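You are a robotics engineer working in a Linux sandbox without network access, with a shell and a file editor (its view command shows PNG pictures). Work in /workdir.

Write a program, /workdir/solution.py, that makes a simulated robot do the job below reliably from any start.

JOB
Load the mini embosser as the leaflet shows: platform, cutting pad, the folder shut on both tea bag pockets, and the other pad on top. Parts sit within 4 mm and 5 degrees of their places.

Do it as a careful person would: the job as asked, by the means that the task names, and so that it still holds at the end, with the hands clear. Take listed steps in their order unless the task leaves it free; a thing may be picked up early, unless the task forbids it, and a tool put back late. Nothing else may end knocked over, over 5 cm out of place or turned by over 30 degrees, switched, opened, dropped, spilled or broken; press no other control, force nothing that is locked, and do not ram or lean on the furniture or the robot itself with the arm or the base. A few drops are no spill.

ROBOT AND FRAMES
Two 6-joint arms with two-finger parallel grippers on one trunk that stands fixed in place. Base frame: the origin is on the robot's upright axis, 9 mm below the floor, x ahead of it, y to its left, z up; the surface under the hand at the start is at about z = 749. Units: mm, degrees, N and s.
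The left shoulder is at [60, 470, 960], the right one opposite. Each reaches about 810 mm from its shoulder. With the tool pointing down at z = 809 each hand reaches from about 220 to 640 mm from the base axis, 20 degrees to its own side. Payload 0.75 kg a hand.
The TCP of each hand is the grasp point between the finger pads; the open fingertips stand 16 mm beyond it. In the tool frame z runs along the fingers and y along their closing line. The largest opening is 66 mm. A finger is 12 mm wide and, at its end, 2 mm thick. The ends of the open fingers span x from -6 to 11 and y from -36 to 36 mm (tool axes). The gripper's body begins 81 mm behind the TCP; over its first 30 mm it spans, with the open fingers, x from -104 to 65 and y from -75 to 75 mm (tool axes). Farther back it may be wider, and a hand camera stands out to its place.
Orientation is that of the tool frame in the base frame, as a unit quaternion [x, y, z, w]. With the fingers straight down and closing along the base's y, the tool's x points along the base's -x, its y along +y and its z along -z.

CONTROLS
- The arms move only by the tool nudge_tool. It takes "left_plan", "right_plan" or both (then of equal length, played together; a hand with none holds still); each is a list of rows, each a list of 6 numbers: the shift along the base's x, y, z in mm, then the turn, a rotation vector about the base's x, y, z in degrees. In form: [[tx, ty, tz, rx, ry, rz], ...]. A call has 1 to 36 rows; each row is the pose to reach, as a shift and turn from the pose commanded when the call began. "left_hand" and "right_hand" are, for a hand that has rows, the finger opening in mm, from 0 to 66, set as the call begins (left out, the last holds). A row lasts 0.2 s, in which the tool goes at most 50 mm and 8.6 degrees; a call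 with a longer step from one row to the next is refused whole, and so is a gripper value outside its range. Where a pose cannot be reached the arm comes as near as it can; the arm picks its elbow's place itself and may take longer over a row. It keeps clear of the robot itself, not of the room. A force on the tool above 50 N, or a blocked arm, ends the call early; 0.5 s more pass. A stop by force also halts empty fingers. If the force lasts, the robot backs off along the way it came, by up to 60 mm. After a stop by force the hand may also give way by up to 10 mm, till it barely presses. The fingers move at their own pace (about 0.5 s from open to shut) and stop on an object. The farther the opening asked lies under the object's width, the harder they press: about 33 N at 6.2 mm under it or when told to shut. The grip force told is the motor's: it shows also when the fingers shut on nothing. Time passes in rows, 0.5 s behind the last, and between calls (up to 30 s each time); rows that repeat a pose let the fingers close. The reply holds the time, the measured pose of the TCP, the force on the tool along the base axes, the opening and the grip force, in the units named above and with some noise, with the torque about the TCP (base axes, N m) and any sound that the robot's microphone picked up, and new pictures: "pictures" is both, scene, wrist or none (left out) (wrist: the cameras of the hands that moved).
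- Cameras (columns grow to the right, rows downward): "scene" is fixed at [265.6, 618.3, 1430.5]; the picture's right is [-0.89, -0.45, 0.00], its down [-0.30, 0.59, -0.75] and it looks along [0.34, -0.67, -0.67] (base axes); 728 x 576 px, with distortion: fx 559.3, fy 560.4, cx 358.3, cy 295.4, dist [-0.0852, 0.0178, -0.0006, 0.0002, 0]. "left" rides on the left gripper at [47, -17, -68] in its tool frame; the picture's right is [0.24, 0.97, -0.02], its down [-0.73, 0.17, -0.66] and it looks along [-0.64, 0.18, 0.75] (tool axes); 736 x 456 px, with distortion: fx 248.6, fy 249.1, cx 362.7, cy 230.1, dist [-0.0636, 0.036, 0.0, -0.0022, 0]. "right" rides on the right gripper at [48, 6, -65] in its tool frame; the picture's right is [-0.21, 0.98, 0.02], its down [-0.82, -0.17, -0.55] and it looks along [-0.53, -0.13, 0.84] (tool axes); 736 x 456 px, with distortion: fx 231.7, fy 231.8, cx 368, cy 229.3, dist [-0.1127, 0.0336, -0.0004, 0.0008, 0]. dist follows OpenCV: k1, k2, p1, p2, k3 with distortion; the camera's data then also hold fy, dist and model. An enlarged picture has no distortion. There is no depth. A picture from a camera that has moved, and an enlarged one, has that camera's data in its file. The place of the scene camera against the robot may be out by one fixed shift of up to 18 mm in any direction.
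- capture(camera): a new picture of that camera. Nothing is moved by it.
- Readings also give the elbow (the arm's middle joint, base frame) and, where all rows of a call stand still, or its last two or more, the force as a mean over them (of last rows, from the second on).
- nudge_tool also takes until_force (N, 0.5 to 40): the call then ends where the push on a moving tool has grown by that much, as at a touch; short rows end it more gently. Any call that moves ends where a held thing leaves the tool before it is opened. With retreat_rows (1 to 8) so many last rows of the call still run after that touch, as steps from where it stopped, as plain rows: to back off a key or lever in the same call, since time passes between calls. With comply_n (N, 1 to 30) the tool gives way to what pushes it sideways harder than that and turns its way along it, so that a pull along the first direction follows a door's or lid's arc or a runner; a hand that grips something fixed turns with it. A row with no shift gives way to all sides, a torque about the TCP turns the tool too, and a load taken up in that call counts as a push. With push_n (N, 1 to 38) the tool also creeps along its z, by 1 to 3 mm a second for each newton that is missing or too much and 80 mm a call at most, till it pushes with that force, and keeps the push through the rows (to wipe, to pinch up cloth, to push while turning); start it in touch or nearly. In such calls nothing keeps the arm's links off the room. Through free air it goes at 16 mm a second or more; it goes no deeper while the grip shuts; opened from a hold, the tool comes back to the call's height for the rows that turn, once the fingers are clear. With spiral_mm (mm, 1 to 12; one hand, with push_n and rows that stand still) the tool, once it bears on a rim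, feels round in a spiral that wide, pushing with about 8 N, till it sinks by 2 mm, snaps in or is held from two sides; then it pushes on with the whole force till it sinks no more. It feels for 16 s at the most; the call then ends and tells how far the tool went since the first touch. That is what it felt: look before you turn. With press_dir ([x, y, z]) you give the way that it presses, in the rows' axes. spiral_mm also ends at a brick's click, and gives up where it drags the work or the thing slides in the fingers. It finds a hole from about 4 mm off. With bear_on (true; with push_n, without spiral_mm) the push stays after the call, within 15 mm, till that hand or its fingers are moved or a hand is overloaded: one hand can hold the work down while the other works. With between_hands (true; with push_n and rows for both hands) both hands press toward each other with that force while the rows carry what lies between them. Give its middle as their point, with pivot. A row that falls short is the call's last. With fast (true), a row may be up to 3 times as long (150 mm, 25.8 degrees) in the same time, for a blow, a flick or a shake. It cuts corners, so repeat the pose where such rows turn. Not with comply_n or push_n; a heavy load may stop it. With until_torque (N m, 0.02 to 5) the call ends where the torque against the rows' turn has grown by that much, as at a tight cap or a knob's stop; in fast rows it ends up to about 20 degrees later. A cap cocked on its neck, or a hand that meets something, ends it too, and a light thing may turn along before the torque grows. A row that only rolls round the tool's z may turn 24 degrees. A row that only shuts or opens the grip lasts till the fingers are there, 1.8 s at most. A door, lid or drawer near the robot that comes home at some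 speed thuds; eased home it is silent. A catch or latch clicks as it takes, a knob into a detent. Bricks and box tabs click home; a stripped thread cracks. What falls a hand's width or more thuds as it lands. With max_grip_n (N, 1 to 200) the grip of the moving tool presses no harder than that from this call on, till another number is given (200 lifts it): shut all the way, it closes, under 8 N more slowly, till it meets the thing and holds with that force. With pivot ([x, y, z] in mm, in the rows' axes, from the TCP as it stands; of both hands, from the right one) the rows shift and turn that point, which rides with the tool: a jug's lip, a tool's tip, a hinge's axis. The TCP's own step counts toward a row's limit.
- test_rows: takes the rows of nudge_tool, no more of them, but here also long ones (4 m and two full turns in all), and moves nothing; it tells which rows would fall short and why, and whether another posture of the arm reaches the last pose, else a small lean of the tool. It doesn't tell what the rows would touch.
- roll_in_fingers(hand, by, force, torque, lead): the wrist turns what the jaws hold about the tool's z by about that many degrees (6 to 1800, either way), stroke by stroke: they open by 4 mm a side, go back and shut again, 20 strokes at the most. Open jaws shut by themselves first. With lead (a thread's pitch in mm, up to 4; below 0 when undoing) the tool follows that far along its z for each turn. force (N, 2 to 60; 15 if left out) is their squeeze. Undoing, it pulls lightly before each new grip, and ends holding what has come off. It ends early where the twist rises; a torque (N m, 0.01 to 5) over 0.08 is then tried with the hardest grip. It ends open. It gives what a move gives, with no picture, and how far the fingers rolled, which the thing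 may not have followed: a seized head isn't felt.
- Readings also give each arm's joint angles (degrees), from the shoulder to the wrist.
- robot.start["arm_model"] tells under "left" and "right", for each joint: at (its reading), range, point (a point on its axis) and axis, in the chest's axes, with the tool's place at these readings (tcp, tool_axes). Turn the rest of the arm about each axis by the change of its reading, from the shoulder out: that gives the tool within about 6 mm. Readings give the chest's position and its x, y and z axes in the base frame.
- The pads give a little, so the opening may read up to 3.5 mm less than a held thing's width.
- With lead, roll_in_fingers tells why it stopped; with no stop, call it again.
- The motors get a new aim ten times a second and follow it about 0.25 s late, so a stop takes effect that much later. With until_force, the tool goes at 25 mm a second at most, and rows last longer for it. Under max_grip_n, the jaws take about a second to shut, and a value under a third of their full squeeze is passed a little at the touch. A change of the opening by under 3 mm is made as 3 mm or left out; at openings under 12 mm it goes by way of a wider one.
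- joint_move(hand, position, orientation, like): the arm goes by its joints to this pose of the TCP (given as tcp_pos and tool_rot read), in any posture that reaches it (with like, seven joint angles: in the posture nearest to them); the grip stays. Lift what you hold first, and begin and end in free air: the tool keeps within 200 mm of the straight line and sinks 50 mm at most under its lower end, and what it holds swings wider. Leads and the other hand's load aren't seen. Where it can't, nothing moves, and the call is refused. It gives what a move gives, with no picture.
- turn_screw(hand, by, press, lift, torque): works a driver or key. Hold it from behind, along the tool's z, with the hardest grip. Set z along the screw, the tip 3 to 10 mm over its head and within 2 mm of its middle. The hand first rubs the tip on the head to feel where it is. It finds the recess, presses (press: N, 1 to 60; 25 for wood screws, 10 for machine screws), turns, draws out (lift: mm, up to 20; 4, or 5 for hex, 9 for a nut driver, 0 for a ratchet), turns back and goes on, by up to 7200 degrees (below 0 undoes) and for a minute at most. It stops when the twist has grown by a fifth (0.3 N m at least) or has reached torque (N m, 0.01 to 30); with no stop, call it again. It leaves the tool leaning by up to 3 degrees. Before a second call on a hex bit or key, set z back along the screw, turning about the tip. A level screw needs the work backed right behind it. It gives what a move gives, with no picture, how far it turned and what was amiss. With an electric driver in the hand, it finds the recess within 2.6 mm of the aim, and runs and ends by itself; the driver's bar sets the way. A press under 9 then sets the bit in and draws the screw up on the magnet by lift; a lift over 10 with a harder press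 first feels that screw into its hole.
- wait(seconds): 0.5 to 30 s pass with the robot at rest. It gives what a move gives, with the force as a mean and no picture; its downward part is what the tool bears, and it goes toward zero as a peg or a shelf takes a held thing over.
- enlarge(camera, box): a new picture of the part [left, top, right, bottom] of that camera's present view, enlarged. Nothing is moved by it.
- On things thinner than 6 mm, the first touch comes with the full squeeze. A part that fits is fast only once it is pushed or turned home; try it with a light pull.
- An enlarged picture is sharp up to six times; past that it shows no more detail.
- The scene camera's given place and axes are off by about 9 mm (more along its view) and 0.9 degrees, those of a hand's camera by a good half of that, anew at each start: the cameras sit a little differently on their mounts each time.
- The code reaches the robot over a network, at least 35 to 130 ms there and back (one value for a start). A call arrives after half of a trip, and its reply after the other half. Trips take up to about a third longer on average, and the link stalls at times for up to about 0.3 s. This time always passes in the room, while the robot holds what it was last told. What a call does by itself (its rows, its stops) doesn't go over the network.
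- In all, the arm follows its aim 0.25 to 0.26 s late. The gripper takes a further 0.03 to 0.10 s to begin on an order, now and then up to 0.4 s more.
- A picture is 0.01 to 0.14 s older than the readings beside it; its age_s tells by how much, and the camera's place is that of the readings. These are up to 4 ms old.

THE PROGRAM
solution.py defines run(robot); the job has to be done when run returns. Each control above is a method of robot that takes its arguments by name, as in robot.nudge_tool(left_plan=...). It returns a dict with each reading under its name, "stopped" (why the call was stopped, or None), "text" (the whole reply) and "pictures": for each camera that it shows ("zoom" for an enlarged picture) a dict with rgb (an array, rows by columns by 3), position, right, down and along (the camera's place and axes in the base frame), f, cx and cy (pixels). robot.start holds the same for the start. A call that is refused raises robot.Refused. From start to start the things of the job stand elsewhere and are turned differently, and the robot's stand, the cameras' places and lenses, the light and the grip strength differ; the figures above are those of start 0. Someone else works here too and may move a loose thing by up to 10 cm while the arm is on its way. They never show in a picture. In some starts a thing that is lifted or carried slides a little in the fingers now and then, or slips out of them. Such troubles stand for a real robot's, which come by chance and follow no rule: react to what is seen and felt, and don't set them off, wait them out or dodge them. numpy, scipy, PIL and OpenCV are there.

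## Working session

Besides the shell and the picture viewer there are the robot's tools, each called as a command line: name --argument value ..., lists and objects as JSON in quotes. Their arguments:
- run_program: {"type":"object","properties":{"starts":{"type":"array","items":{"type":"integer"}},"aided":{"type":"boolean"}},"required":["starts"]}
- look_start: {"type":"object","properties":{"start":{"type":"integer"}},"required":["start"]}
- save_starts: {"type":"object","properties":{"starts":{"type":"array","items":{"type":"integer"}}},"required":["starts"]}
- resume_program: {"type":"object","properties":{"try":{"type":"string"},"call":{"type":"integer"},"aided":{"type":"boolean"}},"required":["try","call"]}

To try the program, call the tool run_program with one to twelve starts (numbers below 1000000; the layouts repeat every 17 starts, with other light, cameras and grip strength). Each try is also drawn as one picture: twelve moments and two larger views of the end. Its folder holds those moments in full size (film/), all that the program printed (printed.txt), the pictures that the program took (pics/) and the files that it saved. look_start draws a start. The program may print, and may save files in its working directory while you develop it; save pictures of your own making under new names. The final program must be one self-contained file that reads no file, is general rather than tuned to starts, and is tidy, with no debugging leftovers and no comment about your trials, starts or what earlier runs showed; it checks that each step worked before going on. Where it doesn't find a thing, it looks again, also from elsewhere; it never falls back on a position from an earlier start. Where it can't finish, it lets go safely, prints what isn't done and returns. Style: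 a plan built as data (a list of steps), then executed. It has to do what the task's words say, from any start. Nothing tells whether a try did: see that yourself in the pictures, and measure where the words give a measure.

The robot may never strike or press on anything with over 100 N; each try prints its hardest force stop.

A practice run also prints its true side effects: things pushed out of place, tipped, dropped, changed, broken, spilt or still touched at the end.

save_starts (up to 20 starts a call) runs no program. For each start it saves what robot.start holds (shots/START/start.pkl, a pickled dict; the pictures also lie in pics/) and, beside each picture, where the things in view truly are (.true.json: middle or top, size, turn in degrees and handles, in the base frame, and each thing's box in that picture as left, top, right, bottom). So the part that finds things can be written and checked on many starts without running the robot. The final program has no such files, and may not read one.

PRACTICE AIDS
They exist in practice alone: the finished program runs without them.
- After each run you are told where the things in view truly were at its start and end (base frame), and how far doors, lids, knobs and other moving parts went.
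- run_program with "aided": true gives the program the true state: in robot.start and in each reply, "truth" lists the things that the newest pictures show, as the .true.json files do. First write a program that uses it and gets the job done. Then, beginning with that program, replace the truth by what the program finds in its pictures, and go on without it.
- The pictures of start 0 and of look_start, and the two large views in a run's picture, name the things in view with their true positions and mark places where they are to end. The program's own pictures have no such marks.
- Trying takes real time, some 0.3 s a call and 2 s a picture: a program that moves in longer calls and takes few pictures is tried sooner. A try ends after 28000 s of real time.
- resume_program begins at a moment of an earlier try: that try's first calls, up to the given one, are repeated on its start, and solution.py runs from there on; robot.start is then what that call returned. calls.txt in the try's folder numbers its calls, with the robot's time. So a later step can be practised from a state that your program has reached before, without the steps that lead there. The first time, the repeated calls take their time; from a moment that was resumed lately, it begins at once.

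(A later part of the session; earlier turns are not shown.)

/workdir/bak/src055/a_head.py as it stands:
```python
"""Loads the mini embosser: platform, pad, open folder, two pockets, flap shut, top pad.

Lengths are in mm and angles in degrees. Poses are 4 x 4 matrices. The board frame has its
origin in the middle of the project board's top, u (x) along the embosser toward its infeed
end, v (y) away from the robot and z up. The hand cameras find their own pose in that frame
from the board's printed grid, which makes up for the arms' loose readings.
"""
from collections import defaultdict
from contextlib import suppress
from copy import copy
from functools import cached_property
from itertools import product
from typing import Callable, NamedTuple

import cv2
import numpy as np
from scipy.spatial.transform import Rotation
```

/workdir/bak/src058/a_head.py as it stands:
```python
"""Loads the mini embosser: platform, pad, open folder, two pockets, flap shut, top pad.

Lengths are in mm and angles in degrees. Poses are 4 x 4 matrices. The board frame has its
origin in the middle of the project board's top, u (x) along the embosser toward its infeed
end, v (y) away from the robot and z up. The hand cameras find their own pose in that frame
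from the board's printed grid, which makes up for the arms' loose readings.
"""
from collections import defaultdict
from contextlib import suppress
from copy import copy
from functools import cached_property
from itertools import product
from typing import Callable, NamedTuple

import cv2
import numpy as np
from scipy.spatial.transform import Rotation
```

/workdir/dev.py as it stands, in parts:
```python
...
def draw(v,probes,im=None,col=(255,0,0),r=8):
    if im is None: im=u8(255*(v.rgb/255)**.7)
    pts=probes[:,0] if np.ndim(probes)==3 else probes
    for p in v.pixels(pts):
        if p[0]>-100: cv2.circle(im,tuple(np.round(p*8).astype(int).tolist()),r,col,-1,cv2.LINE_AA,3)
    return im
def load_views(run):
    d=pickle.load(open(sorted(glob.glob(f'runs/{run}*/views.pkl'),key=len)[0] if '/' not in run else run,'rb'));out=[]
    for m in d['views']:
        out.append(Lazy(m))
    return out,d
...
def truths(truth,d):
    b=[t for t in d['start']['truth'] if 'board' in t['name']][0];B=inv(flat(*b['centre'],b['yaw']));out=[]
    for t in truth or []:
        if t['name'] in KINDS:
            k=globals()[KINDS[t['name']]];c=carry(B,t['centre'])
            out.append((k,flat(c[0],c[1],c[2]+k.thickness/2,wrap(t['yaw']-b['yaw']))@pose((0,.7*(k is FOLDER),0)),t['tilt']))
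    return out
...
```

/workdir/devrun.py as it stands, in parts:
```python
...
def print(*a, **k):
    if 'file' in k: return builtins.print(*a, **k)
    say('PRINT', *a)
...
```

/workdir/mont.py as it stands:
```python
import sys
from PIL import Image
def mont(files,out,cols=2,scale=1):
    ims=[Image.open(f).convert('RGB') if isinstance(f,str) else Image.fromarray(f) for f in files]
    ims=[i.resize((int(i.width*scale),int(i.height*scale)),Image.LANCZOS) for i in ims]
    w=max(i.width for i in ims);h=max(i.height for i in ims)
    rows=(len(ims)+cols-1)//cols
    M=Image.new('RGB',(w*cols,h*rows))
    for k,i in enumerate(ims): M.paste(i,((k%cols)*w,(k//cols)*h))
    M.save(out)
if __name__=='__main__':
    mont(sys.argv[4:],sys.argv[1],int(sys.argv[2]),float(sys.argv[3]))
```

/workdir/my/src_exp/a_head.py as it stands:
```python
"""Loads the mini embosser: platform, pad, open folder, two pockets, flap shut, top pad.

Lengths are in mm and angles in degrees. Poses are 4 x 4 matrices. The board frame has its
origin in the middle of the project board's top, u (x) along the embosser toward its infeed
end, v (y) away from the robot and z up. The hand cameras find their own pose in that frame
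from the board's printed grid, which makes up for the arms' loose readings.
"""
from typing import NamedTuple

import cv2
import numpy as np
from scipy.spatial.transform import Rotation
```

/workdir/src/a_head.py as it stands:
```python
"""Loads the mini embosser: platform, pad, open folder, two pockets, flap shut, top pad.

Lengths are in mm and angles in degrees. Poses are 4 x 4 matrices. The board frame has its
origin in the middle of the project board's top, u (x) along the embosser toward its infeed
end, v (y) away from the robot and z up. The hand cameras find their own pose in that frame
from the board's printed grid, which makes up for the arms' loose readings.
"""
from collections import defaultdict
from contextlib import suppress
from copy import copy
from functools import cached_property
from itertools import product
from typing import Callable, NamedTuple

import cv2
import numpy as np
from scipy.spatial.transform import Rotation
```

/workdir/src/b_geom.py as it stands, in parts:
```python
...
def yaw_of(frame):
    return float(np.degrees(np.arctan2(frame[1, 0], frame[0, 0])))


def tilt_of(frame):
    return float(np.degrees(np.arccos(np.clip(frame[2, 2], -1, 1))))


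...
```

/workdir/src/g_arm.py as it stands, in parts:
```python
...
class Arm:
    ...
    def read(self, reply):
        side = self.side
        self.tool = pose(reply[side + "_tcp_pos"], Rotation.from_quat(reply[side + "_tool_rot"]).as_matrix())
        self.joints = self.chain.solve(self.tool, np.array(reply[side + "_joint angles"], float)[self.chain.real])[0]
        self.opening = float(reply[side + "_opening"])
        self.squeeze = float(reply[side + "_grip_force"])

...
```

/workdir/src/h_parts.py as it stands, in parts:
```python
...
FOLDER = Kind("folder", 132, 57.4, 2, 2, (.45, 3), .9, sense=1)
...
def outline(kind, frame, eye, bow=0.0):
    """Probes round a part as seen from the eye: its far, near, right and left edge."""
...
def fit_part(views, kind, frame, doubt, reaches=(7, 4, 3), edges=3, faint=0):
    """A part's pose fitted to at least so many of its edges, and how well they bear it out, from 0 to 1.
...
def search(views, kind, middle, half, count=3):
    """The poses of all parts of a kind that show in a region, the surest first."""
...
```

```bash
cd /workdir && cat src/i_bench.py src/j_carry.py
```

```text
# ---------------------------------------------------------------- looking round the board

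FROM_ABOVE = (0, 12, 24, 36)        # by how much a look may come from the robot's side, the best first


class Bench:
    """Both arms, what is in their way, and where the loose parts were last seen."""

    # Where each hand looks from at first, as (u, v, z, yaw, lean, roll), the postures well apart.
    ROUNDS = {"left": ((-235, -100, 130, 180, 30, 0), (-260, -60, 100, 140, 15, 0), (-235, -100, 110, 90, 10, 0),
                       (-235, -110, 100, 10, 0, 0), (-235, -100, 90, 190, 30, 15), (-235, -115, 70, 180, 35, 0)),
              "right": ((220, -50, 130, 0, 30, 0), (240, 100, 120, 0, 30, 15), (180, 20, 110, 90, 0, 0),
                        (50, 50, 130, -10, 45, 15), (-60, -100, 100, 0, 40, 10), (40, -100, 80, 0, 35, 0),
                        (220, -60, 70, 0, 42, 0))}

    def __init__(self, robot):
        self.left, self.right = Arm(robot, "left"), Arm(robot, "right")
        self.loose = defaultdict(list)      # for each kind, the poses of those that still lie about
        self.laid = defaultdict(list)       # and of those on the stack
        self.stands = []        # where parts lay raised on sticks, with their kinds
        self.bed = np.eye(4)    # the embosser's frame: the board's, shifted along with the embosser
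        self.looks = defaultdict(list)      # at the stack, one before each step with that kind
        self.flap_up = False
        self.holder = None      # while a part is held: the arm, where it may let go, and its least opening

    def note_laid(self, kind, frame):
        self.laid[kind].append(frame)
        del self.loose[kind][:1]

    def note_shift(self, shift):
        """The folder has moved, with the pockets in it."""
        for kind in (FOLDER, POCKET):
            self.laid[kind] = [shift @ frame for frame in self.laid[kind]]

    def floor_under(self, kind, frame, tip):
        """How low the fingers may go beside a part."""
        fingers = carry(tip, [(0, side * WIDE_OPEN / 2, 0) for side in (-1, -.6, .6, 1)]) * (1, 1, 0)
        if inside(fingers, EMBOSSER[0], 8).any():
            return max(frame[2, 3] - kind.thickness + .3, RAIL_TOP + 1)
        return -.5

    def let_go(self, kind):
        """After a mishap: puts back what a hand may still hold, opens the hands and draws them back."""
        if self.holder is not None:
            (arm, put_back, least), self.holder = self.holder, None
            self.loose[kind].insert(0, arm.tip)
            if arm.opening > least:
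                with suppress(Trouble):
                    arm.swing(shifted(put_back, z=15), arm.tip[2, 3] + 10)
                    arm.move(put_back, step=8)
        for arm in (self.right, self.left):
            with suppress(Trouble):
                arm.jaws(min(arm.opening + 12, WIDE_OPEN))
                arm.draw_back(*((0, 0, 15) - 25 * arm.tip[:3, 2]))
        self.park(self.left)

    def obstacles(self):
        top = max((frame[2, 3] for frames in self.laid.values() for frame in frames), default=0)
        boxes = [*EMBOSSER, LEAFLET, ((-400, -400, -50), (500, 400, 8)),
                 ((STACK_U - 73, BED_V - 29, 0), (STACK_U + 73, BED_V + 29, top))]
        if self.flap_up:
            boxes.append(((STACK_U - 68, BED_V + 25, 0), (STACK_U + 68, BED_V + 34, top + 59)))
        return boxes

    def highest(self, start, end, radius):
        """The top of the highest thing on the board within that radius of a straight way."""
        way = np.linspace(start[:2, 3], end[:2, 3], 20)
        return max(high[2] for low, high in self.obstacles()
                   if (low, high) != LEAFLET and norm(way - way.clip(low[:2], high[:2])).min() < radius)

    def fits(self, arm, tip):
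        """Whether the arm can take a pose with its hand touching nothing. The robot itself goes by its readings."""
        joints = None if any(inside(carry(tip, HAND), box, 5).any() for box in self.obstacles()) else arm.posture(tip)
        return joints is not None and not any(inside(carry(hand, HAND), STAND, margin).any() for hand, margin in (
            (inv(arm.model.base) @ tip, 0), (arm.chain.forward(joints) @ pose(TIP), arm.berth)))

    @staticmethod
    def grazes_embosser(tip, opening):
        back = np.add(FINGER_BACK, (0, opening / 2, 0))
        fingers = carry(tip, np.vstack([back, back * (1, -1, 1)])).clip((-np.inf, -np.inf, 1))
        return any(inside(fingers, box).any() for box in EMBOSSER)

    def follow_board(self, view):
        """Makes up for the loose board having been shifted, as a view of it shows."""
        found = find_camera(view, view.frame, (15, 3))
        shift = np.eye(4) if found is None else levelled(found[0] @ inv(view.frame), 0)
        if norm(shift[:2, 3]) > 2 or abs(yaw_of(shift)) > .6:
            view.frame = shift @ view.frame
            for arm in (self.left, self.right):
                arm.model.shift_board(shift)

    def travel(self, arm, goal, **options):
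        """Takes an empty hand to a pose, high over whatever stands on its way."""
        here = arm.tip
        if norm(between(here, goal)[:2]) < 40 and norm(between(here, goal)[3:]) < 25 and not self.near_embosser(goal):
            return arm.move(goal, **options)
        floor = 125 if self.near_embosser(here) or self.near_embosser(goal) else 65
        if here[2, 3] < floor - 15:
            arm.draw_back(0, -10, floor - 10 - here[2, 3])
        return arm.swing(goal, floor, **options)

    @staticmethod
    def near_embosser(frame):
        return frame[1, 3] > -10 and -260 < frame[0, 3] < 135

    def look_at(self, arm, point, farther=0.0, rolls=FROM_ABOVE):
        """A view of a point between the open fingers, from above or by one of these angles toward the robot."""
        yaw, side = (0, 1) if arm is self.right else (180, -1)
        askew = max(0, side * np.degrees(unit(arm.model.mount[:3, 3])[1]))
        for roll, lean in product(rolls, (42, 30, 15, 0)):
            axes = tip_pose((0, 0, 0), yaw, lean, side * (roll + askew))[:3, :3]
            upward = unit(axes @ arm.model.mount[:3, 3])
            height = max(55, .48 * arm.focal - 95) + farther
            if self.near_embosser(pose(point)):
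                height = max(height, (122 - point[2]) / upward[2])
            goal = pose(point + upward * height, axes)
            if self.fits(arm, goal):
                return self.travel(arm, goal, grip=WIDE_OPEN, look=True)
        raise Trouble(f"the {arm.side} hand cannot look at {np.round(point)}")

    def inspect(self, rolls=FROM_ABOVE, upset=False):
        """A view of the stack in the embosser's frame; it also tells where board and embosser stand now."""
        view = self.look_at(self.right, (STACK_U, BED_V, 50.0), rolls=rolls)
        if upset or not view.located:
            self.follow_board(view)
        if rolls == FROM_ABOVE:
            seen = see_bed(view, self.bed)
            if seen is None:
                seen = see_bed(self.look_at(self.right, np.array(COVER_LIP), 30), self.bed)
            if seen is None:
                raise Trouble("the embosser is not to be seen")
            self.bed = seen
        view.frame = inv(self.bed) @ view.frame
        return view

    def go_round(self, arm):
        """Views of one hand's side of the board; the first round also calibrates the arm."""
        stops = [tip_pose(stop[:3], *stop[3:]) for stop in self.ROUNDS[arm.side]]
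        toward_middle = -np.sign(stops[0][0, 3])
        for along, across in ((60, 60), (120, 40), (40, 0), (-20, 90), (60, 130), (140, 110)):
            first = shifted(stops[0], toward_middle * along, across, 25)
            if not arm.model.sightings and arm.posture(first) is not None:
                arm.swing(first, 150, grip=WIDE_OPEN, look=True)
        if not arm.model.sightings:
            raise Trouble(f"the {arm.side} hand's camera does not find the board")
        views = [arm.swing(stop, 125, grip=WIDE_OPEN, look=True) for stop in stops if arm.posture(stop) is not None]
        arm.model.add_fingers(views)
        return views

    def survey(self):
        """Looks over the whole board and notes where the loose parts lie."""
        self.park(self.right)
        views = self.go_round(self.left)
        self.park(self.left)
        self.loose[FOLDER] = self.lying(views, FOLDER, (-170, -20), (200, 180))
        views = self.go_round(self.right)
        for kind in (PLATFORM, PAD, POCKET):
            self.loose[kind] = self.lying(views, kind, (110, 0), (280, 200))
        self.stands += [(kind, frame) for kind, frames in self.loose.items() for frame in frames
                        if frame[2, 3] > kind.thickness + 5]

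    def park(self, arm):
        if arm.model.sightings:
            self.travel(arm, tip_pose((-340, -70, 180), 160, 10) if arm is self.left else tip_pose((170, -70, 170), 0, 25))

    def lying(self, views, kind, middle, half, levels=()):
        """The parts of a kind that show in a region, but for those already laid."""
        frames = []
        for level in sorted({kind.thickness, max(kind.thickness, 12), *levels}):
            frames += [frame for frame in search(views, kind, (*middle, level), half, 4)
                       if all(norm(between(frame, other)[:2]) > 20 for other in frames + self.laid[kind])]
        return frames

    def find(self, arm, kind):
        """Goes and looks for a loose part, first where one was last seen; gives its pose and the views."""
        for again in (False, True):
            if again:
                self.survey()
            while self.loose[kind]:
                last, views = self.loose[kind][0], []
                point = np.r_[last[:2, 3], min(last[2, 3], 25)]
                levels = (30, 45) if self.near_embosser(last) else ()
                for aside, farther, half in ((0, 0, 110), (45, 20, 150), (-20, 70, 190)):
                    views.append(self.look_at(arm, point + (aside, 0, 0), farther))
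                    frames = self.lying(views, kind, point[:2], (half, half), levels)
                    if frames:
                        self.loose[kind][0] = min(frames, key=lambda frame: norm(frame[:2, 3] - point[:2]))
                        return self.loose[kind][0], views
                self.loose[kind].pop(0)
        raise Missing(f"no {kind.name} is to be seen")


# ---------------------------------------------------------------- laying a part that is held by its edges

class Grip(NamedTuple):
    """How the right hand takes a part by its long edges and lets it go again."""
    along: float        # from the part's middle toward the wrist
    depth: float        # of the fingers' heels under its top
    leans: tuple
    before: float       # the openings to come with, to hold with and to let go with
    shut: float
    after: float
    force: float        # the least squeeze that shows it held
    sag: float          # of its ends, when it hangs in the fingers
    drop: float         # how high it is let go at the least
    rolls: tuple        # how far it may be tipped toward the robot then
    throw: tuple = (0, 0)      # how far it glides on and turns as it falls flat
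    askew: tuple = (0, -4, 4)       # how far the hand may be tipped against it when taking it
    aside: tuple = (0,)     # and how far off its middle, so that the closing jaws push it over


GRIPS = {PLATFORM: Grip(7, 7.5, (42, 30, 15), WIDE_OPEN, 50, WIDE_OPEN, 10, 4, 1, (0, 4, 8, 12), askew=(0, 4, -4, 8, -8)),
         PAD: Grip(4, 9.5, (42, 30), WIDE_OPEN, 57.2, WIDE_OPEN, .8, 10, 5, (0, 4, 8, 12, 16)),
         POCKET: Grip(2, 6, (35, 42, 27, 20, 10), 54, 42.2, 47, 0, 0, 7, (30, 34), (2.4, .8), (0, 6, -6), (0, 4, 8))}
CLEARANCE = 2.5     # of the fingers' heels over what lies under a part as it is let go
PRESS = 3.0         # how far under a surface the fingers aim to rest on it
SQUASH = 4.5        # the most that the jaws read under the width of a part that they hold


def grasp(grip, lean):
    """The tip's pose in the part's frame."""
    return tip_pose((grip.along * lean / grip.leans[0], 0, -grip.depth), 0, lean) @ inv(pose(HEEL))


def tipped(kind, frame, roll):
    """A part's pose tipped up about its near edge."""
    return frame @ pose((0, -kind.width / 2, 0), rot((roll, 0, 0))) @ pose((0, kind.width / 2, 0))


def overlap(kind, frame, other_kind, other, margin):
    points = carry(inv(other) @ frame, lattice(kind.length / 2, kind.width / 2, 2))[..., :2]
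    return bool((np.abs(points) < (other_kind.length / 2 + margin, other_kind.width / 2 + margin)).all(-1).any())


def way_to_stack(kind, lying, end):
    """A part's poses from the board: lifted, level beside the embosser, and over its end."""
    grip = GRIPS[kind]
    aside = (165, 0) if lying[0, 3] > 150 and lying[1, 3] > 20 else (25, -105)
    height = grip.drop + grip.sag + 8
    return shifted(lying, z=20 + grip.sag), shifted(levelled(end), *aside, height), shifted(end, 8, z=height)


def choose_way(bench, kind, lying, place):
    """The grasp, the tip's pose for it and where the part is let go.

    If no grasp serves at both ends, that is a free spot on the board where it can be taken anew.
    None if it cannot be taken at all.
    """
    arm, grip = bench.right, GRIPS[kind]

    def fits(tip, rise):
        return bench.fits(arm, tip) and arm.posture(shifted(tip, z=rise)) is not None

    def is_free(spot):
        others = [(other, frame) for other, frames in bench.loose.items() for frame in frames
                  if other is not kind or norm(between(frame, lying)[:2]) > 30]
        return not any(overlap(kind, spot, other, frame, 10) for other, frame in others + bench.stands if frame is not spot)

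    short = place @ flat(0, -grip.throw[0], 0, -grip.throw[1])
    direct = [(lean, tipped(kind, short, roll)) for roll, lean in product(grip.rolls, grip.leans)]
    spots = [frame for other, frame in bench.stands if other is kind]
    spots += [flat(u, v, kind.thickness) for u, v in ((255, 80), (55, -25), (-120, -55), (135, -70), (255, 120))]
    by_a_spot = [(lean, spot) for spot in spots if is_free(spot) for lean in (0, -12)]
    for askew, aside, (lean, end) in (way for ends in (direct, by_a_spot) for way in product(grip.askew, grip.aside, ends)):
        held = grasp(grip, lean)
        first = lying @ pose(held[:3, 3] + (0, aside, 0), rot((askew, 0, 0)) @ held[:3, :3])
        if bench.grazes_embosser(first, grip.before):
            continue
        if (lean <= 0 or abs(yaw_of(lying)) < 100) and fits(first, 35) and fits(end @ held, grip.drop + 10):
            if lean <= 0 or arm.can_pass(first, *(stop @ held for stop in way_to_stack(kind, lying, end))):
                return held, first, end
    return None


def seen_again(views, kind, frame):
    """A part's pose bettered by these views, the last of which has to show it still there."""
    loose = 3 * (tilt_of(frame) > 4)
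    by_all, agreement = fit_part(views, kind, frame, (1.5, 1.5, 2.5, loose, loose, 1.5, 1), (12, 7, 4, 3))
    for guess in (by_all, frame) if agreement > .6 else (frame,):
        now, score = fit_part(views[-1:], kind, guess, (3, 3, .7, 0, 0, 3, 1), edges=2)
        if score > .5 and guess is by_all and norm(between(guess, now)) < 1.5:
            return by_all
    if score < .5:
        raise Trouble(f"the {kind.name} is no longer where it was")
    del views[:-1]
    return now


def holds(arm, kind):
    return kind.width - SQUASH < arm.opening < kind.width + 2 and abs(arm.squeeze) >= GRIPS[kind].force


def check_grip(arm, kind):
    if not holds(arm, kind):
        raise Trouble(f"the fingers do not hold the {kind.name}")


def take(bench, kind, lying, views, held, first):
    """Grips a part, looking at it again on the way down; gives the grasp as it came out, the last view and the part in it."""
    arm, grip = bench.right, GRIPS[kind]
    aim = inv(lying) @ first
    opening = min(grip.before + 2 * abs(aim[1, 3]), WIDE_OPEN)
    bench.travel(arm, shifted(first, z=35), grip=opening)
    for height in (grip.depth + 16, grip.depth + 5):
        arm.move(shifted(lying @ aim, z=height), step=10)
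        if height < grip.depth + 10:
            arm.settle(shifted(lying @ aim, z=height), (2, 1, 2))
        view = arm.look()
        if views:
            views.append(view)
            lying = seen_again(views, kind, lying)
    goal = lying @ aim
    floor = bench.floor_under(kind, lying, goal)
    goal = shifted(goal, z=max(0, floor - carry(goal, HEEL)[2]))
    arm.move(goal, step=5)
    for overrun in (1.2, 1.2, 3, 3, 3):
        arm.settle(goal, (2, 1, .7), tries=4)
        arm.jaws(grip.shut)
        if holds(arm, kind) and arm.opening > grip.shut - overrun:
            break
        arm.jaws(opening)
    if arm.opening < grip.shut - .7:
        arm.jaws(arm.opening)       # else the jaws would open again by their least step
    check_grip(arm, kind)
    bench.holder = arm, shifted(arm.tip, z=grip.depth + 1), kind.width - SQUASH
    return shifted(held, *between(aim, inv(lying) @ arm.tip)[:3] * (1, 0, 1)), (view, lying)


def in_hand(arm, view, kind, held, seen):
    """The grasp as the view shows it, after any slide in the fingers."""
    check_grip(arm, kind)
    slid = slid_by(kind, *seen, view, view.tip @ inv(held)) if kind.opacity == 1 else 0.0
    if slid is None and kind is POCKET:
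        raise Trouble("the pocket is not in the hand")
    return shifted(held, -(slid or 0.0))


def lay(bench, step, lying=None):
    """Brings a part to its place, from the board or from where it lies amiss on the stack."""
    arm, kind, grip, views = bench.right, step.kind, GRIPS[step.kind], []
    if lying is None:
        lying, views = bench.find(arm, kind)
    for _ in range(3):
        way = choose_way(bench, kind, lying, step.place)
        if way is not None or not views:
            break
        drag_clear(bench, step, lying)
        lying, views = bench.find(arm, kind)
    if way is None and views:
        raise Trouble(f"the {kind.name} lies where it cannot be taken")
    if way is None:
        return slide(bench, step, lying)
    (held, seen), end = take(bench, kind, lying, views, *way[:2]), way[2]
    onto_stack = bench.near_embosser(end)
    lifted, beside, over = way_to_stack(kind, arm.tip @ inv(held), end)
    if not views:
        arm.move(shifted(arm.tip, z=6 + grip.sag), step=6)
    elif onto_stack:
        for stop in (lifted, beside):
            held = in_hand(arm, arm.move(stop @ held, step=15, look=True), kind, held, seen)
        arm.move(over @ held, step=12)
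    else:
        height = bench.highest(lying, end, kind.length / 2 + 20) + kind.thickness + grip.sag + 8
        held = in_hand(arm, arm.move(shifted(arm.tip, z=height - lying[2, 3]), step=15, look=True), kind, held, seen)
        arm.swing(shifted(end @ held, z=height - end[2, 3]))
    goal = shifted(end @ held, z=max(grip.drop, CLEARANCE - carry(held, HEEL)[2] - kind.thickness))
    arm.move(shifted(goal, z=7), step=10)
    arm.settle(shifted(goal, z=7), (2, .8, 2), tries=4)
    slid = between(held, in_hand(arm, arm.look(), kind, held, seen))
    goal = moved(goal, slid * (norm(slid) > 1))
    arm.move(goal, step=5)
    arm.settle(goal, tries=4, spare=1)
    arm.jaws(grip.after)
    bench.holder = None
    arm.draw_back(8, -tilt_of(end) / 2, 25)
    if not onto_stack:
        bench.loose[kind][0] = end
        lay(bench, step)


def slide(bench, step, lying):
    """Slides a flat part to its place with the fingertips resting on it."""
    arm, place = bench.right, step.place
    holds = (tip_pose((0, 0, 0), yaw - yaw_of(place) + yaw_of(inv(lying) @ place) / 2, lean) @ inv(pose(HEEL))
             for yaw, lean in product((-45, -30, -60, 0, 30, 55), (30, 42)))
    hold = first_of(hold for hold in holds if all(bench.fits(arm, end @ hold) for end in (lying, place)))
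    bench.travel(arm, shifted(lying @ hold, 8, -8, 25), grip=12)
    arm.move(shifted(lying @ hold, z=5), step=8)
    arm.settle(shifted(lying @ hold, z=5), (3, 3, 1.2))
    for deeper in (0, 1.5, 3):
        arm.press(shifted(lying @ hold, z=-PRESS - deeper))
        if carry(arm.tip, HEEL)[2] < lying[2, 3] + .6:
            break
    goal = aim = shifted(place @ inv(lying) @ arm.tip, z=-PRESS - deeper)
    for _ in range(3):
        arm.press(aim)
        miss = between(arm.tip, goal)[:2]
        if norm(miss) < 1:
            break
        aim = shifted(aim, *.8 * miss)
    arm.move(shifted(arm.tip, z=6), shifted(arm.tip, 8, -8, 25), step=6)


def drag_clear(bench, step, lying):
    """Slides a part that cannot be taken away from the embosser, or else toward the hand's side of the board."""
    spot = lying[:2, 3]
    away = spot - (np.clip(spot[0], *BED_ENDS), BED_V)
    if norm(away) > 130 or spot[1] > BED_V:
        away = np.subtract((220, 60) if spot[1] > BED_V else (120, -50), spot)
    goal = shifted(levelled(lying, step.kind.thickness if tilt_of(lying) > 6 else None), *35 * unit(away))
    slide(bench, step._replace(place=goal), levelled(lying))
    bench.loose[step.kind][0] = goal


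def square_up(bench, step):
    """Lines the layers up between the jaws: the near finger comes in from the side, then the far one comes down."""
    arm, platform, edge = bench.right, bench.bed @ PLATFORM_PLACE, PLATFORM.width / 2 + .7

    def way(along, least_roll, lean):
        depth = least_roll / 5 - 1.7
        heels = ((16, -1, -edge - 9, 25), (16, -1, -edge - 9, -1.5), (16, -1, -edge, -1.5),
                 (least_roll, 1, WIDE_OPEN - edge, depth), (least_roll, 1, WIDE_OPEN / 2, depth))
        return [platform @ tip_pose((along, v, z), 0, lean, roll) @ inv(shifted(pose(HEEL), v=side * WIDE_OPEN / 2))
                for roll, side, v, z in heels]

    choice = first_of(choice for choice in product((0, 15, 30), (0, 4, 8), (42, 50)) if arm.can_pass(*way(*choice)))
    above, beside, touching, astride, centred = way(*choice)
    bench.travel(arm, above, grip=WIDE_OPEN, look=True)
    arm.move(beside, step=8)
    arm.settle(beside, (3, 1, 1), tries=4)
    arm.move(touching, astride, centred, step=3, turn=2.5)
    arm.settle(centred, (3, .7, 1), tries=3)
    arm.jaws(PLATFORM.width + .2 + choice[1] / 4)       # jaws that are rolled would pinch the stack
    arm.jaws(WIDE_OPEN)
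    arm.draw_back(8, -choice[1] / 2, 30)
```

```bash
cd /workdir && cat src/k_folder.py src/l_plan.py; cat dev.py; head -20 runs/058_start53/dev.txt | cut -c1-200
```

```text
# ---------------------------------------------------------------- the folder

# The right hand's pose when it pinches the flap, seen from the hinge with y along the flap.
FLAP_PINCH = turned((-90, 0, 0)) @ tip_pose((30, 2, 36), 0, 47)
PINCHED = .45          # the least opening that the jaws read with half of the folder between them
PINCH_SLIP = 5.0        # how far the base slides out of the fingers as they turn it into their line
# The hinge's way (y, z, x) as the folder is laid. The rail bends the hanging base back; then the base's free edge
# comes down on top of the pad, whose edge it would otherwise push along.
HINGE_WAY = ((-21, 25, 8), (-30, 48, 6), (-14, 56, 4), (8, 50, 3), (18, 46, 2), (26, 41, 1), (30, 33, 0), (29, 14, 0))


def check_pinch(arm):
    if not PINCHED < arm.opening < 3:
        raise Trouble(f"the {arm.side} hand does not hold the folder")


def scoop(bench, folder, views):
    """Pinches the base's left end with the left hand and lifts it; gives the tip's pose in the folder's frame."""
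    arm, opening = bench.left, 24
    end, yaw = (1, -30) if abs(yaw_of(folder)) > 90 else (-1, 160)

    def at(inward, up, lean=56):
        axes = (levelled(folder) @ tip_pose((0, 0, 0), yaw, lean) @ flat(0, 0, 0, 90))[:3, :3]
        point = carry(folder, (end * (FOLDER.length / 2 - inward), 11, 0)) + (0, 0, up)
        return pose(point - axes[:, 1] * opening / 2, axes)

    views.append(bench.travel(arm, at(-10, 45), grip=opening, look=True))
    folder = seen_again(views, FOLDER, folder)
    arm.move(at(-10, 2))
    arm.settle(at(-10, 2), (3, 2, 2))
    arm.move(at(-10, -10), step=5)
    arm.settle(at(-10, -10), (3, 2, 1), tries=4)
    arm.move(at(9, -10), step=4)
    arm.jaws(0)
    bench.holder = arm, at(15, 2, 65), PINCHED
    x, y, _ = carry(inv(levelled(folder)), arm.tip[:3, 3])
    arm.move(at(15, 35, 65), at(20, 75, 65), step=8)
    check_pinch(arm)
    return tip_pose((x + end * PINCH_SLIP, y, -1), yaw, 90) @ flat(0, 0, 0, 90)


def hand_over(bench, held):
    """Passes the folder from the left hand, which has its base, to the right, which takes its flap."""
    left, right = bench.left, bench.right
    if held[0, 3] < 0:
        offers = [pose((u, -115, 65)) @ turned((0, 7, 0), (65, 0, 0)) for u in (-90, -60, -120)]
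    else:
        offers = [pose((u, -80, 90)) @ turned((0, 0, -90), (0, -80, 0)) for u in (-110, -80, -140)]
    pinch, back = pose(HINGE) @ FLAP_PINCH, pose((0, 0, -55))
    offers = [offer for offer in offers if all(arm.posture(offer @ tip @ way) is not None
                                               for arm, tip in ((left, held), (right, pinch)) for way in (np.eye(4), back))]
    if not offers:
        raise Trouble("the hands cannot meet")
    goal = offers[0] @ held
    left.swing(goal, goal[2, 3] + 15, look=True)
    left.settle(goal, (3, 3, 3))
    check_pinch(left)
    goal = left.tip @ inv(held) @ pinch
    right.swing(goal @ back @ back, 130, grip=40)
    right.move(goal @ back, look=True)
    right.move(goal, step=15)
    right.settle(goal, (1.5, 1.5, 1.5))
    right.jaws(0)
    check_pinch(right)
    left.jaws(30)
    bench.holder = right, flap_hold(flat(-120, -70, 14), -20), PINCHED
    left.draw_back(*left.tip[:3, :3] @ back[:3, 3])


def flap_hold(folder, roll, y=HINGE[1], z=HINGE[2], x=0.0, pinch=FLAP_PINCH):
    """The right tip's pose on the upright flap, with the hinge at that point of the folder's frame."""
    return folder @ pose((x, y, z), rot((90 + roll, 0, 0))) @ pinch


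def measure_pinch(bench):
    """Shows the folder to the left hand's camera; gives the right tip's pose on the flap."""
    left, right = bench.left, bench.right
    shows = (flap_hold(flat(u, v, 80), roll) for roll, v, u in product((-45, -35), (-100, -120, -140), (-60, -40)))
    shown = first_of(show for show in shows if right.can_pass(shifted(show, z=45), show))
    left.draw_back(-70, 0, 40)
    if norm(between(right.tip, shown)[3:]) > 45:
        right.draw_back(50, 0, 150 - right.tip[2, 3])
        right.swing(shifted(shown, z=45))
    right.move(shown, look=True)
    views = []
    for roll in (30, 12):
        check_pinch(right)
        guess = right.tip @ inv(pose(HINGE) @ FLAP_PINCH)
        views.append(bench.look_at(left, guess[:3, 3], 30, (roll, roll - 10, roll - 20)))
        folder, score = fit_part(views, FOLDER, guess, (6, 6, 1, 3, 1, 5, 0), (22, 14, 8, 5, 3))
        if score > .65:
            guess = guess @ levelled(inv(guess) @ folder, 0)
            break
    left.draw_back(-100, 20, 30)
    bench.park(left)
    return inv(guess @ pose(HINGE)) @ right.tip


def lay_folder(bench, step):
    """Lays the folder's base on the stack and leaves the flap upright, where the hinge's friction holds it.

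    At the end of its reach the hand has to let the flap go leaning, and then nudges it up by its top.
    """
    arm = bench.right
    roll = first_of(roll for roll in range(3, 20) if arm.posture(flap_hold(step.place, roll, 33, 25)) is not None)
    leaning = roll > 6
    place = shifted(step.place, v=-2.5 * leaning)
    bench.park(arm)
    hand_over(bench, scoop(bench, *bench.find(bench.left, FOLDER)))
    pinch = measure_pinch(bench)

    def at(*hinge):
        return flap_hold(place, roll, *hinge, pinch=pinch)

    arm.swing(at(-140, 50, 15))
    arm.move(at(-60, 25, 8))
    check_pinch(arm)
    arm.move(*(at(*hinge) for hinge in HINGE_WAY[:3]), step=8)
    arm.settle(at(*HINGE_WAY[2]), (3, 3, 1.5), tries=2)
    arm.move(*(at(*hinge) for hinge in HINGE_WAY[3:]), step=6, look=True)
    arm.settle(at(HINGE[1], 12), (2, 1.2, 2), tries=3)
    arm.move(at(HINGE[1], 4), step=4)
    arm.settle(at(HINGE[1], 4), (1.5, 1, .7), tries=3, spare=2)
    check_pinch(arm)
    arm.jaws(16)
    bench.holder, bench.flap_up = None, True
    if leaning:
        arm.move(*(place @ tip_pose((5, HINGE[1] + y, z), 0, 47, roll + 14) for y, z in ((2 - roll, 54), (4, 58))), step=3, turn=3)
    arm.draw_back(37, -roll / 2, 34)


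def shut_flap(bench, step):
    """Leads the flap down between the open fingers.

    The far finger pushes its top edge. The near finger's end backs it lower down, as the stiff hinge would
    otherwise drag the slippery folder along. At last the flap's edge glides down that finger.
    """
    arm, folder, gap = bench.right, bench.bed @ bench.laid[FOLDER][0], 16

    def arc(along, twist, most_roll, lean):
        backed = FLAP.width + 2.3 - (gap - FLAP.thickness * np.cos(np.radians(twist))) / np.sin(np.radians(twist))
        heels = [(83.5, 46, twist)]
        heels += [(angle, radius, min(90 - angle + twist, most_roll))
                  for angle, radius in ((89, backed), (78, backed), (66, backed), (55, 38))]
        heels += [(40, 42, min(50, most_roll)), (22, 45, 42), (12, 50, 40), (7, 54, 40), (5.5, 59, 40), (6, 68, 40)]
        poses = [folder @ tip_pose(carry(flap_pose(np.eye(4), angle), (along, radius - 28.5, 0)), 0, lean, roll)
                 @ inv(shifted(pose(HEEL), v=-gap / 2)) for angle, radius, roll in heels]
        return [shifted(poses[0], z=35), *poses]

    arcs = (arc(along, twist, most_roll, lean)
            for most_roll, along, twist, lean in product((55, 45), (-16, -4, 8), (28, 34, 40), (40, 30, 48, 20)))
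    above, astride, *down = first_of(arc for arc in arcs if arm.can_pass(*arc))
    bench.travel(arm, above, grip=44, look=True)
    arm.settle(above, (3, 2, 3))
    arm.move(astride, step=8)
    arm.settle(astride, (3, 1, 1.5), tries=2)
    for opening in (30, 22, gap):
        arm.jaws(opening)
    arm.move(*down[:-3], step=4, turn=4)
    arm.settle(down[-4], (4, 3, 1), tries=2)
    arm.move(*down[-3:], step=2.5)
    bench.flap_up = False
    arm.draw_back(10, -20, 40)


# ---------------------------------------------------------------- the plan

FLAP_FOOT = 1.2     # by how much the upright flap draws the base's outline toward itself
PAST_THE_FLAP = (20, 26, 32)    # from how far toward the robot the open folder is looked at


def see_part(bench, step, before, after):
    """An opaque part's pose if it lies level on the stack."""
    kind, place = step.kind, step.place
    guesses = [place, *Chart([after], place[:3, 3], (90, 60)).candidates(kind, 3)]
    fits = [fit_part([after], kind, guess, (4, 4, .2, 0, 0, 4, 0), (9, 5, 3), faint=kind.green) for guess in guesses]
    for frame, score in sorted(fits, key=lambda fit: -fit[1]):
        distinct = score > .6 if kind.green else score > .4 and end_contrast([after], kind, frame) > .2
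        frame = identify([after], kind, frame) if distinct else None
        if frame is not None and all(norm(between(frame, other)[:2]) > 20 for other in bench.laid[kind]):
            return frame
    return None


def see_layer(bench, step, before, after):
    return new_layer(before, after, step.kind, step.place)


def see_open_folder(bench, step, before, after):
    """The base's pose if it lies on the stack; the flap has to stand and veil what is behind it."""
    folder = new_layer(before, after, FOLDER, step.place) if bench.flap_up else None
    if folder is not None and change(before, after, flap_pose(folder, 90) @ pose((0, 3, 0)), 62, 25) < .07:
        raise Trouble("the folder's flap does not stand open")
    return None if folder is None else shifted(folder, v=-FLAP_FOOT)


def see_shut_folder(bench, step, before, after):
    """The flap's pose if it lies on the pockets, which show where the folder has got to."""
    shift, green = veiled_pockets(after, POCKETS_PLACE, bench.laid[POCKET])
    if green < .05:
        raise Trouble("the pockets no longer show in the folder")
    bench.flap_up = green > .3
    bench.note_shift(shift)
    middle = np.mean([frame[:2, 3] for frame in bench.laid[FOLDER] + bench.laid[POCKET]], 0)
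    return None if bench.flap_up else flat(*middle, step.place[2, 3], yaw_of(bench.laid[FOLDER][0]))


def see_stack(bench, step, before, after):
    """The upper pad's pose, against the look from before it was laid."""
    return new_layer(bench.looks[PAD][-2], after, step.kind, step.place)


def slide_pocket(bench, step, lying):
    """Slides a pocket to its place and notes how far the slippery folder has come along."""
    slide(bench, step, lying)
    place, was = inv(bench.bed) @ step.place, inv(bench.bed) @ lying
    folder, drag = bench.laid[FOLDER][0], place @ inv(was)
    pockets = [place, *(shift @ pocket for pocket in bench.laid[POCKET] for shift in (np.eye(4), drag))]
    seen = new_layer(bench.looks[FOLDER][0], bench.inspect(PAST_THE_FLAP), FOLDER, FOLDER_PLACE, pockets)
    if seen is not None:
        came, whole = (between(folder, other)[[0, 1, 5]] for other in (shifted(seen, v=-FLAP_FOOT), drag @ folder))
        if came @ whole > whole @ whole / 2:
            bench.note_shift(drag)


class Step(NamedTuple):
    what: str
    kind: Kind
    place: np.ndarray       # of the part's top, in the embosser's frame
    act: Callable
    check: Callable         # gives the part's pose on the stack, or None
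    mend: Callable          # takes it from there to its place
    leeway: tuple = (2.3, 2.3, 3.4)     # along and across in mm, and in degrees
    rolls: tuple = FROM_ABOVE      # from how far toward the robot the check may look


PLATFORM_PLACE = flat(STACK_U, BED_V, 43.7)
FOLDER_PLACE = flat(STACK_U, BED_V + .7, 48.7)
POCKETS_PLACE = flat(STACK_U, BED_V, 49.7)
TOP_PLACE = flat(STACK_U, BED_V, 55.7)
PLAN = [
    Step("the platform on the embosser's bed", PLATFORM, PLATFORM_PLACE, lay, see_part, lay),
    Step("a cutting pad on the platform", PAD, flat(STACK_U, BED_V, 46.7), lay, see_layer, lay, (3.3, 4.5, 3.8)),
    Step("the open folder on the pad", FOLDER, FOLDER_PLACE, lay_folder, see_open_folder, slide, (3, 3.5, 3.4), PAST_THE_FLAP),
    Step("the inner pocket in the folder", POCKET, shifted(POCKETS_PLACE, -31.4), lay, see_part, slide_pocket, (3, 3, 4.1)),
    Step("the outer pocket in the folder", POCKET, shifted(POCKETS_PLACE, 31.4), lay, see_part, slide_pocket, (3, 3, 4.1)),
    Step("the folder shut", FLAP, flat(STACK_U, BED_V, 52.7), shut_flap, see_shut_folder, slide, (2, 5, 3.4)),
    Step("the other pad on top", PAD, TOP_PLACE, lay, see_layer, lay, (3.3, 5, 3.8)),
    Step("the stack squared up", PAD, TOP_PLACE, square_up, see_stack, lay, (3.5, 3.5, 4.2)),
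]


def carry_out(bench, step):
    """Works at one step till a look at the stack shows it done."""
    before, lying, searches = bench.inspect(step.rolls), None, 0
    bench.looks[step.kind].append(before)
    if step.kind is POCKET:
        likeliest = moved(FOLDER_PLACE, .75 * between(FOLDER_PLACE, bench.laid[FOLDER][0]))
        step = step._replace(place=likeliest @ inv(FOLDER_PLACE) @ step.place)
    for attempt in range(8):
        on_board = step._replace(place=bench.bed @ step.place)
        try:
            if lying is None:
                step.act(bench, on_board)
            else:
                step.mend(bench, on_board, bench.bed @ lying)
        except Trouble as trouble:
            print(f"{step.what}: {trouble}")
            searches += isinstance(trouble, Missing)
            bench.let_go(step.kind)
            bench.inspect(upset=True)
        lying = step.check(bench, step, before, bench.inspect(step.rolls))
        if lying is not None:
            off = between(step.place, lying)[[0, 1, 5]] / step.leeway
            if max(norm(off[:2]), abs(off[2])) < 1 + .05 * attempt:
                bench.note_laid(step.kind, lying)
                return
        elif searches > 1:
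            break
    raise Trouble("it did not work in several attempts")


def run(robot):
    bench, steps = Bench(robot), list(PLAN)
    try:
        bench.survey()
        while steps:
            carry_out(bench, steps[0])
            steps.pop(0)
    except Trouble as trouble:
        print(f"Stopped, as {trouble}. Not done: {'; '.join(step.what for step in steps)}.")
    bench.park(bench.right)
import glob,pickle,json,time,sys
from mont import mont
for _f in ['src/a_head.py']+[f for f in sorted(glob.glob('src/*.py')) if f!='src/a_head.py']:
    exec(compile(open(_f).read(),_f,'exec'))
np.set_printoptions(precision=2,suppress=True,linewidth=200)
def board_of(truth):
    b=[t for t in truth if 'board' in t['name']][0]
    return flat(*b['centre'],b['yaw'])
def u8(a,g=1): return np.clip(a*g,0,255).astype(np.uint8)
def reading(r,h): return pose(r[h+'_tcp_pos'],Rotation.from_quat(r[h+'_tool_rot']).as_matrix())
def draw(v,probes,im=None,col=(255,0,0),r=8):
    if im is None: im=u8(255*(v.rgb/255)**.7)
    pts=probes[:,0] if np.ndim(probes)==3 else probes
    for p in v.pixels(pts):
        if p[0]>-100: cv2.circle(im,tuple(np.round(p*8).astype(int).tolist()),r,col,-1,cv2.LINE_AA,3)
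    return im
def load_views(run):
    d=pickle.load(open(sorted(glob.glob(f'runs/{run}*/views.pkl'),key=len)[0] if '/' not in run else run,'rb'));out=[]
    for m in d['views']:
        out.append(Lazy(m))
    return out,d
class Lazy:
    def __init__(s,m): s.m=m; s.call=m['call']; s.side=m['side']
    def __call__(s):
        m=s.m;v=View(dict(m['pic'],rgb=cv2.imdecode(m['jpg'],1)))
        for k in('call','side','frame','tip','joints','opening','located','truth'): setattr(v,k,m[k])
        v.clear=np.unpackbits(m['clear'])[:v.rows*v.cols].reshape(v.rows,v.cols).astype(bool)
        return v
def fake_arm(s,side):
    class Rb: pass
    rb=Rb();rb.start=pickle.load(open(f'shots/{s}/start.pkl','rb'));T={}
    for c in('scene','left','right'):
        for t in json.load(open(f'shots/{s}/pics/000_{c}.true.json'))['things']: T[t['name']]=t
    b=T['grey project board'];R=Arm(rb,side);R.model.board=flat(*b['centre'],b['yaw']);R.T=T
    return R
KINDS={'mini platform':'PLATFORM','mini cutting pad':'PAD','mini embossing folder':'FOLDER','small tea bag pocket':'POCKET'}
def truths(truth,d):
    b=[t for t in d['start']['truth'] if 'board' in t['name']][0];B=inv(flat(*b['centre'],b['yaw']));out=[]
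    for t in truth or []:
        if t['name'] in KINDS:
            k=globals()[KINDS[t['name']]];c=carry(B,t['centre'])
            out.append((k,flat(c[0],c[1],c[2]+k.thickness/2,wrap(t['yaw']-b['yaw']))@pose((0,.7*(k is FOLDER),0)),t['tilt']))
    return out
def rect(v,P,hu,hv,cell=.4):
    im,ok=v.from_above(P,hu,hv,cell);return u8(im*(.4+.6*ok[...,None]))[::-1].copy()
def arms_of(run,step):
    exec(open('devlog.py').read().split('def restore')[1].join(['def restore','']),globals())
    return restore(None,sorted(glob.glob(f'runs/{run}*/step{step}.ckpt'),key=len)[0])
[30] took platform [216.6  90.4  13. ] 169.5 t0 TRUE[219.  87.   7.] 169.0 t0  open 57.2 28.5 held [-5.84  0.   -7.38]
[31]  hand [0. 0. 0.] droop 0 [219.1  86.6  27.2] 169.2 t1 TRUE[220.  85.  21.] 169.0 t0 
[32] !! stopped in row 17 (right hand): the held thing left the tool; the commanded pose is now the measured one []
[32] PRINT the platform on the embosser's bed: the right arm did not get there: stopped in row 17 (right hand): the held thing left the tool; the commanded pose is now the measured one
[40] CHECK platform None TRUE[236.  86.  11.] 76.0 t3   
[53] took platform [235.2  86.4  16.4] 75.0 t0 TRUE[236.  86.  11.] 76.0 t3  open 57.2 28.5 held [-4.84  0.   -8.83]
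[54]  hand [-0.5  0.   0. ] droop 0 [235.1  85.9  28.5] 75.7 t0 TRUE[236.  84.  26.] 75.0 t3 
[59]  hand [2.5 0.  0. ] droop 0 [252.4  80.3  21.4] -0.1 t0 TRUE[255.  78.  15.] 0.0 t4 
[75] took platform [257.3  80.7  12.9] 0.3 t0 TRUE[257.  78.   8.] 0.0 t0  open 57.2 28.8 held [ 2.49  0.   -2.65]
[76]  hand [0. 0. 0.] droop 0 [256.9  79.4  33.7] 0.3 t0 TRUE[257.  77.  28.] 0.0 t1 
[77]  hand [0. 0. 0.] droop 0 [180.6  74.7  56.5] 0.0 t0 TRUE[181.  73.  51.] 0.0 t0 
[84]  hand [0. 0. 0.] droop 0 [14.5 75.1 54.1] 0.1 t0 TRUE[15. 75. 49.] 0.0 t0 
[93] CHECK platform [14.9 73.8 43.7] 0.1 t0 TRUE[16. 74. 37.] 0.0 t0   
[93] checkpoint step1
[104] took cutting pad [220.5 -99.9  12.1] 0.9 t0 TRUE[ 219. -100.   11.] 1.0 t0  open 57.8 2.8 held [-0.4   0.   -6.19]
[105]  hand [0. 0. 0.] droop 0 [220.5 -98.7  43.2] 0.7 t0 TRUE[ 218. -100.   38.] 1.0 t3 
[106]  hand [0. 0. 0.] droop 0 [ 40.6 -28.7  72.7] -0.1 t0 TRUE[ 39. -29.  67.] 0.0 t2 
[111]  hand [0. 0. 0.] droop 0 [14.9 74.7 63.4] 0.1 t0 TRUE[14. 75. 58.] 0.0 t2 
[119] CHECK cutting pad [13.  75.  46.7] 0.0 t0 TRUE[15. 75. 45.] 0.0 t0   
[119] checkpoint step2
```

```bash
cd /workdir && cat > t_53.py <<'E'
exec(open('dev.py').read())
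V,d=load_views('058_start53')
vs=[v for v in V if 119<=v.call<=125]
print([(v.call,v.side) for v in vs])
vs=[v() for v in vs if v.side=='left']
ims=[]
F=[f for k,f,t in truths(vs[0].truth,d) if k is FOLDER][0]
print(F[:3,3],yaw_of(F))
fr=search(vs[:-1],FOLDER,(-239,-111,12),(110,110),4)
print([(f[:3,3],yaw_of(f),tilt_of(f)) for f in fr])
frame=fr[0]
by_all,ag=fit_part(vs,FOLDER,frame,(1.5,1.5,2.5,0,0,1.5,1),(12,7,4,3))
print(by_all[:3,3],yaw_of(by_all),ag)
for g in (by_all,frame):
    now,sc=fit_part(vs[-1:],FOLDER,g,(3,3,.7,0,0,3,1),edges=2);print(now[:3,3],yaw_of(now),sc)
for v in vs:
    print(v.call,v.located)
    im=draw(v,np.vstack(outline(FOLDER,frame,v.frame[:3,3])))
    im=draw(v,np.vstack(outline(FOLDER,F,v.frame[:3,3])),im,(0,255,0))
    ims.append(im)
cv2.imwrite('my/a.png',np.vstack(ims[-2:])[...,::-1])
E
python3 t_53.py
```

```text
[(119, 'right'), (120, 'right'), (122, 'left'), (124, 'left')]
[-239.31 -111.36   14.  ] 177.0
[(array([-238.72, -113.25,   14.27]), 177.52828146752418, 0.00020515631781471477)]
[-236.32 -111.57   10.88] 177.40251311654683 0.5110677083333333
[-235.81 -111.18   10.15] 177.52660831066072 1.0
[-238.2  -111.95   13.78] 176.24723430506765 0.7654320987654322
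122 True
124 True
```

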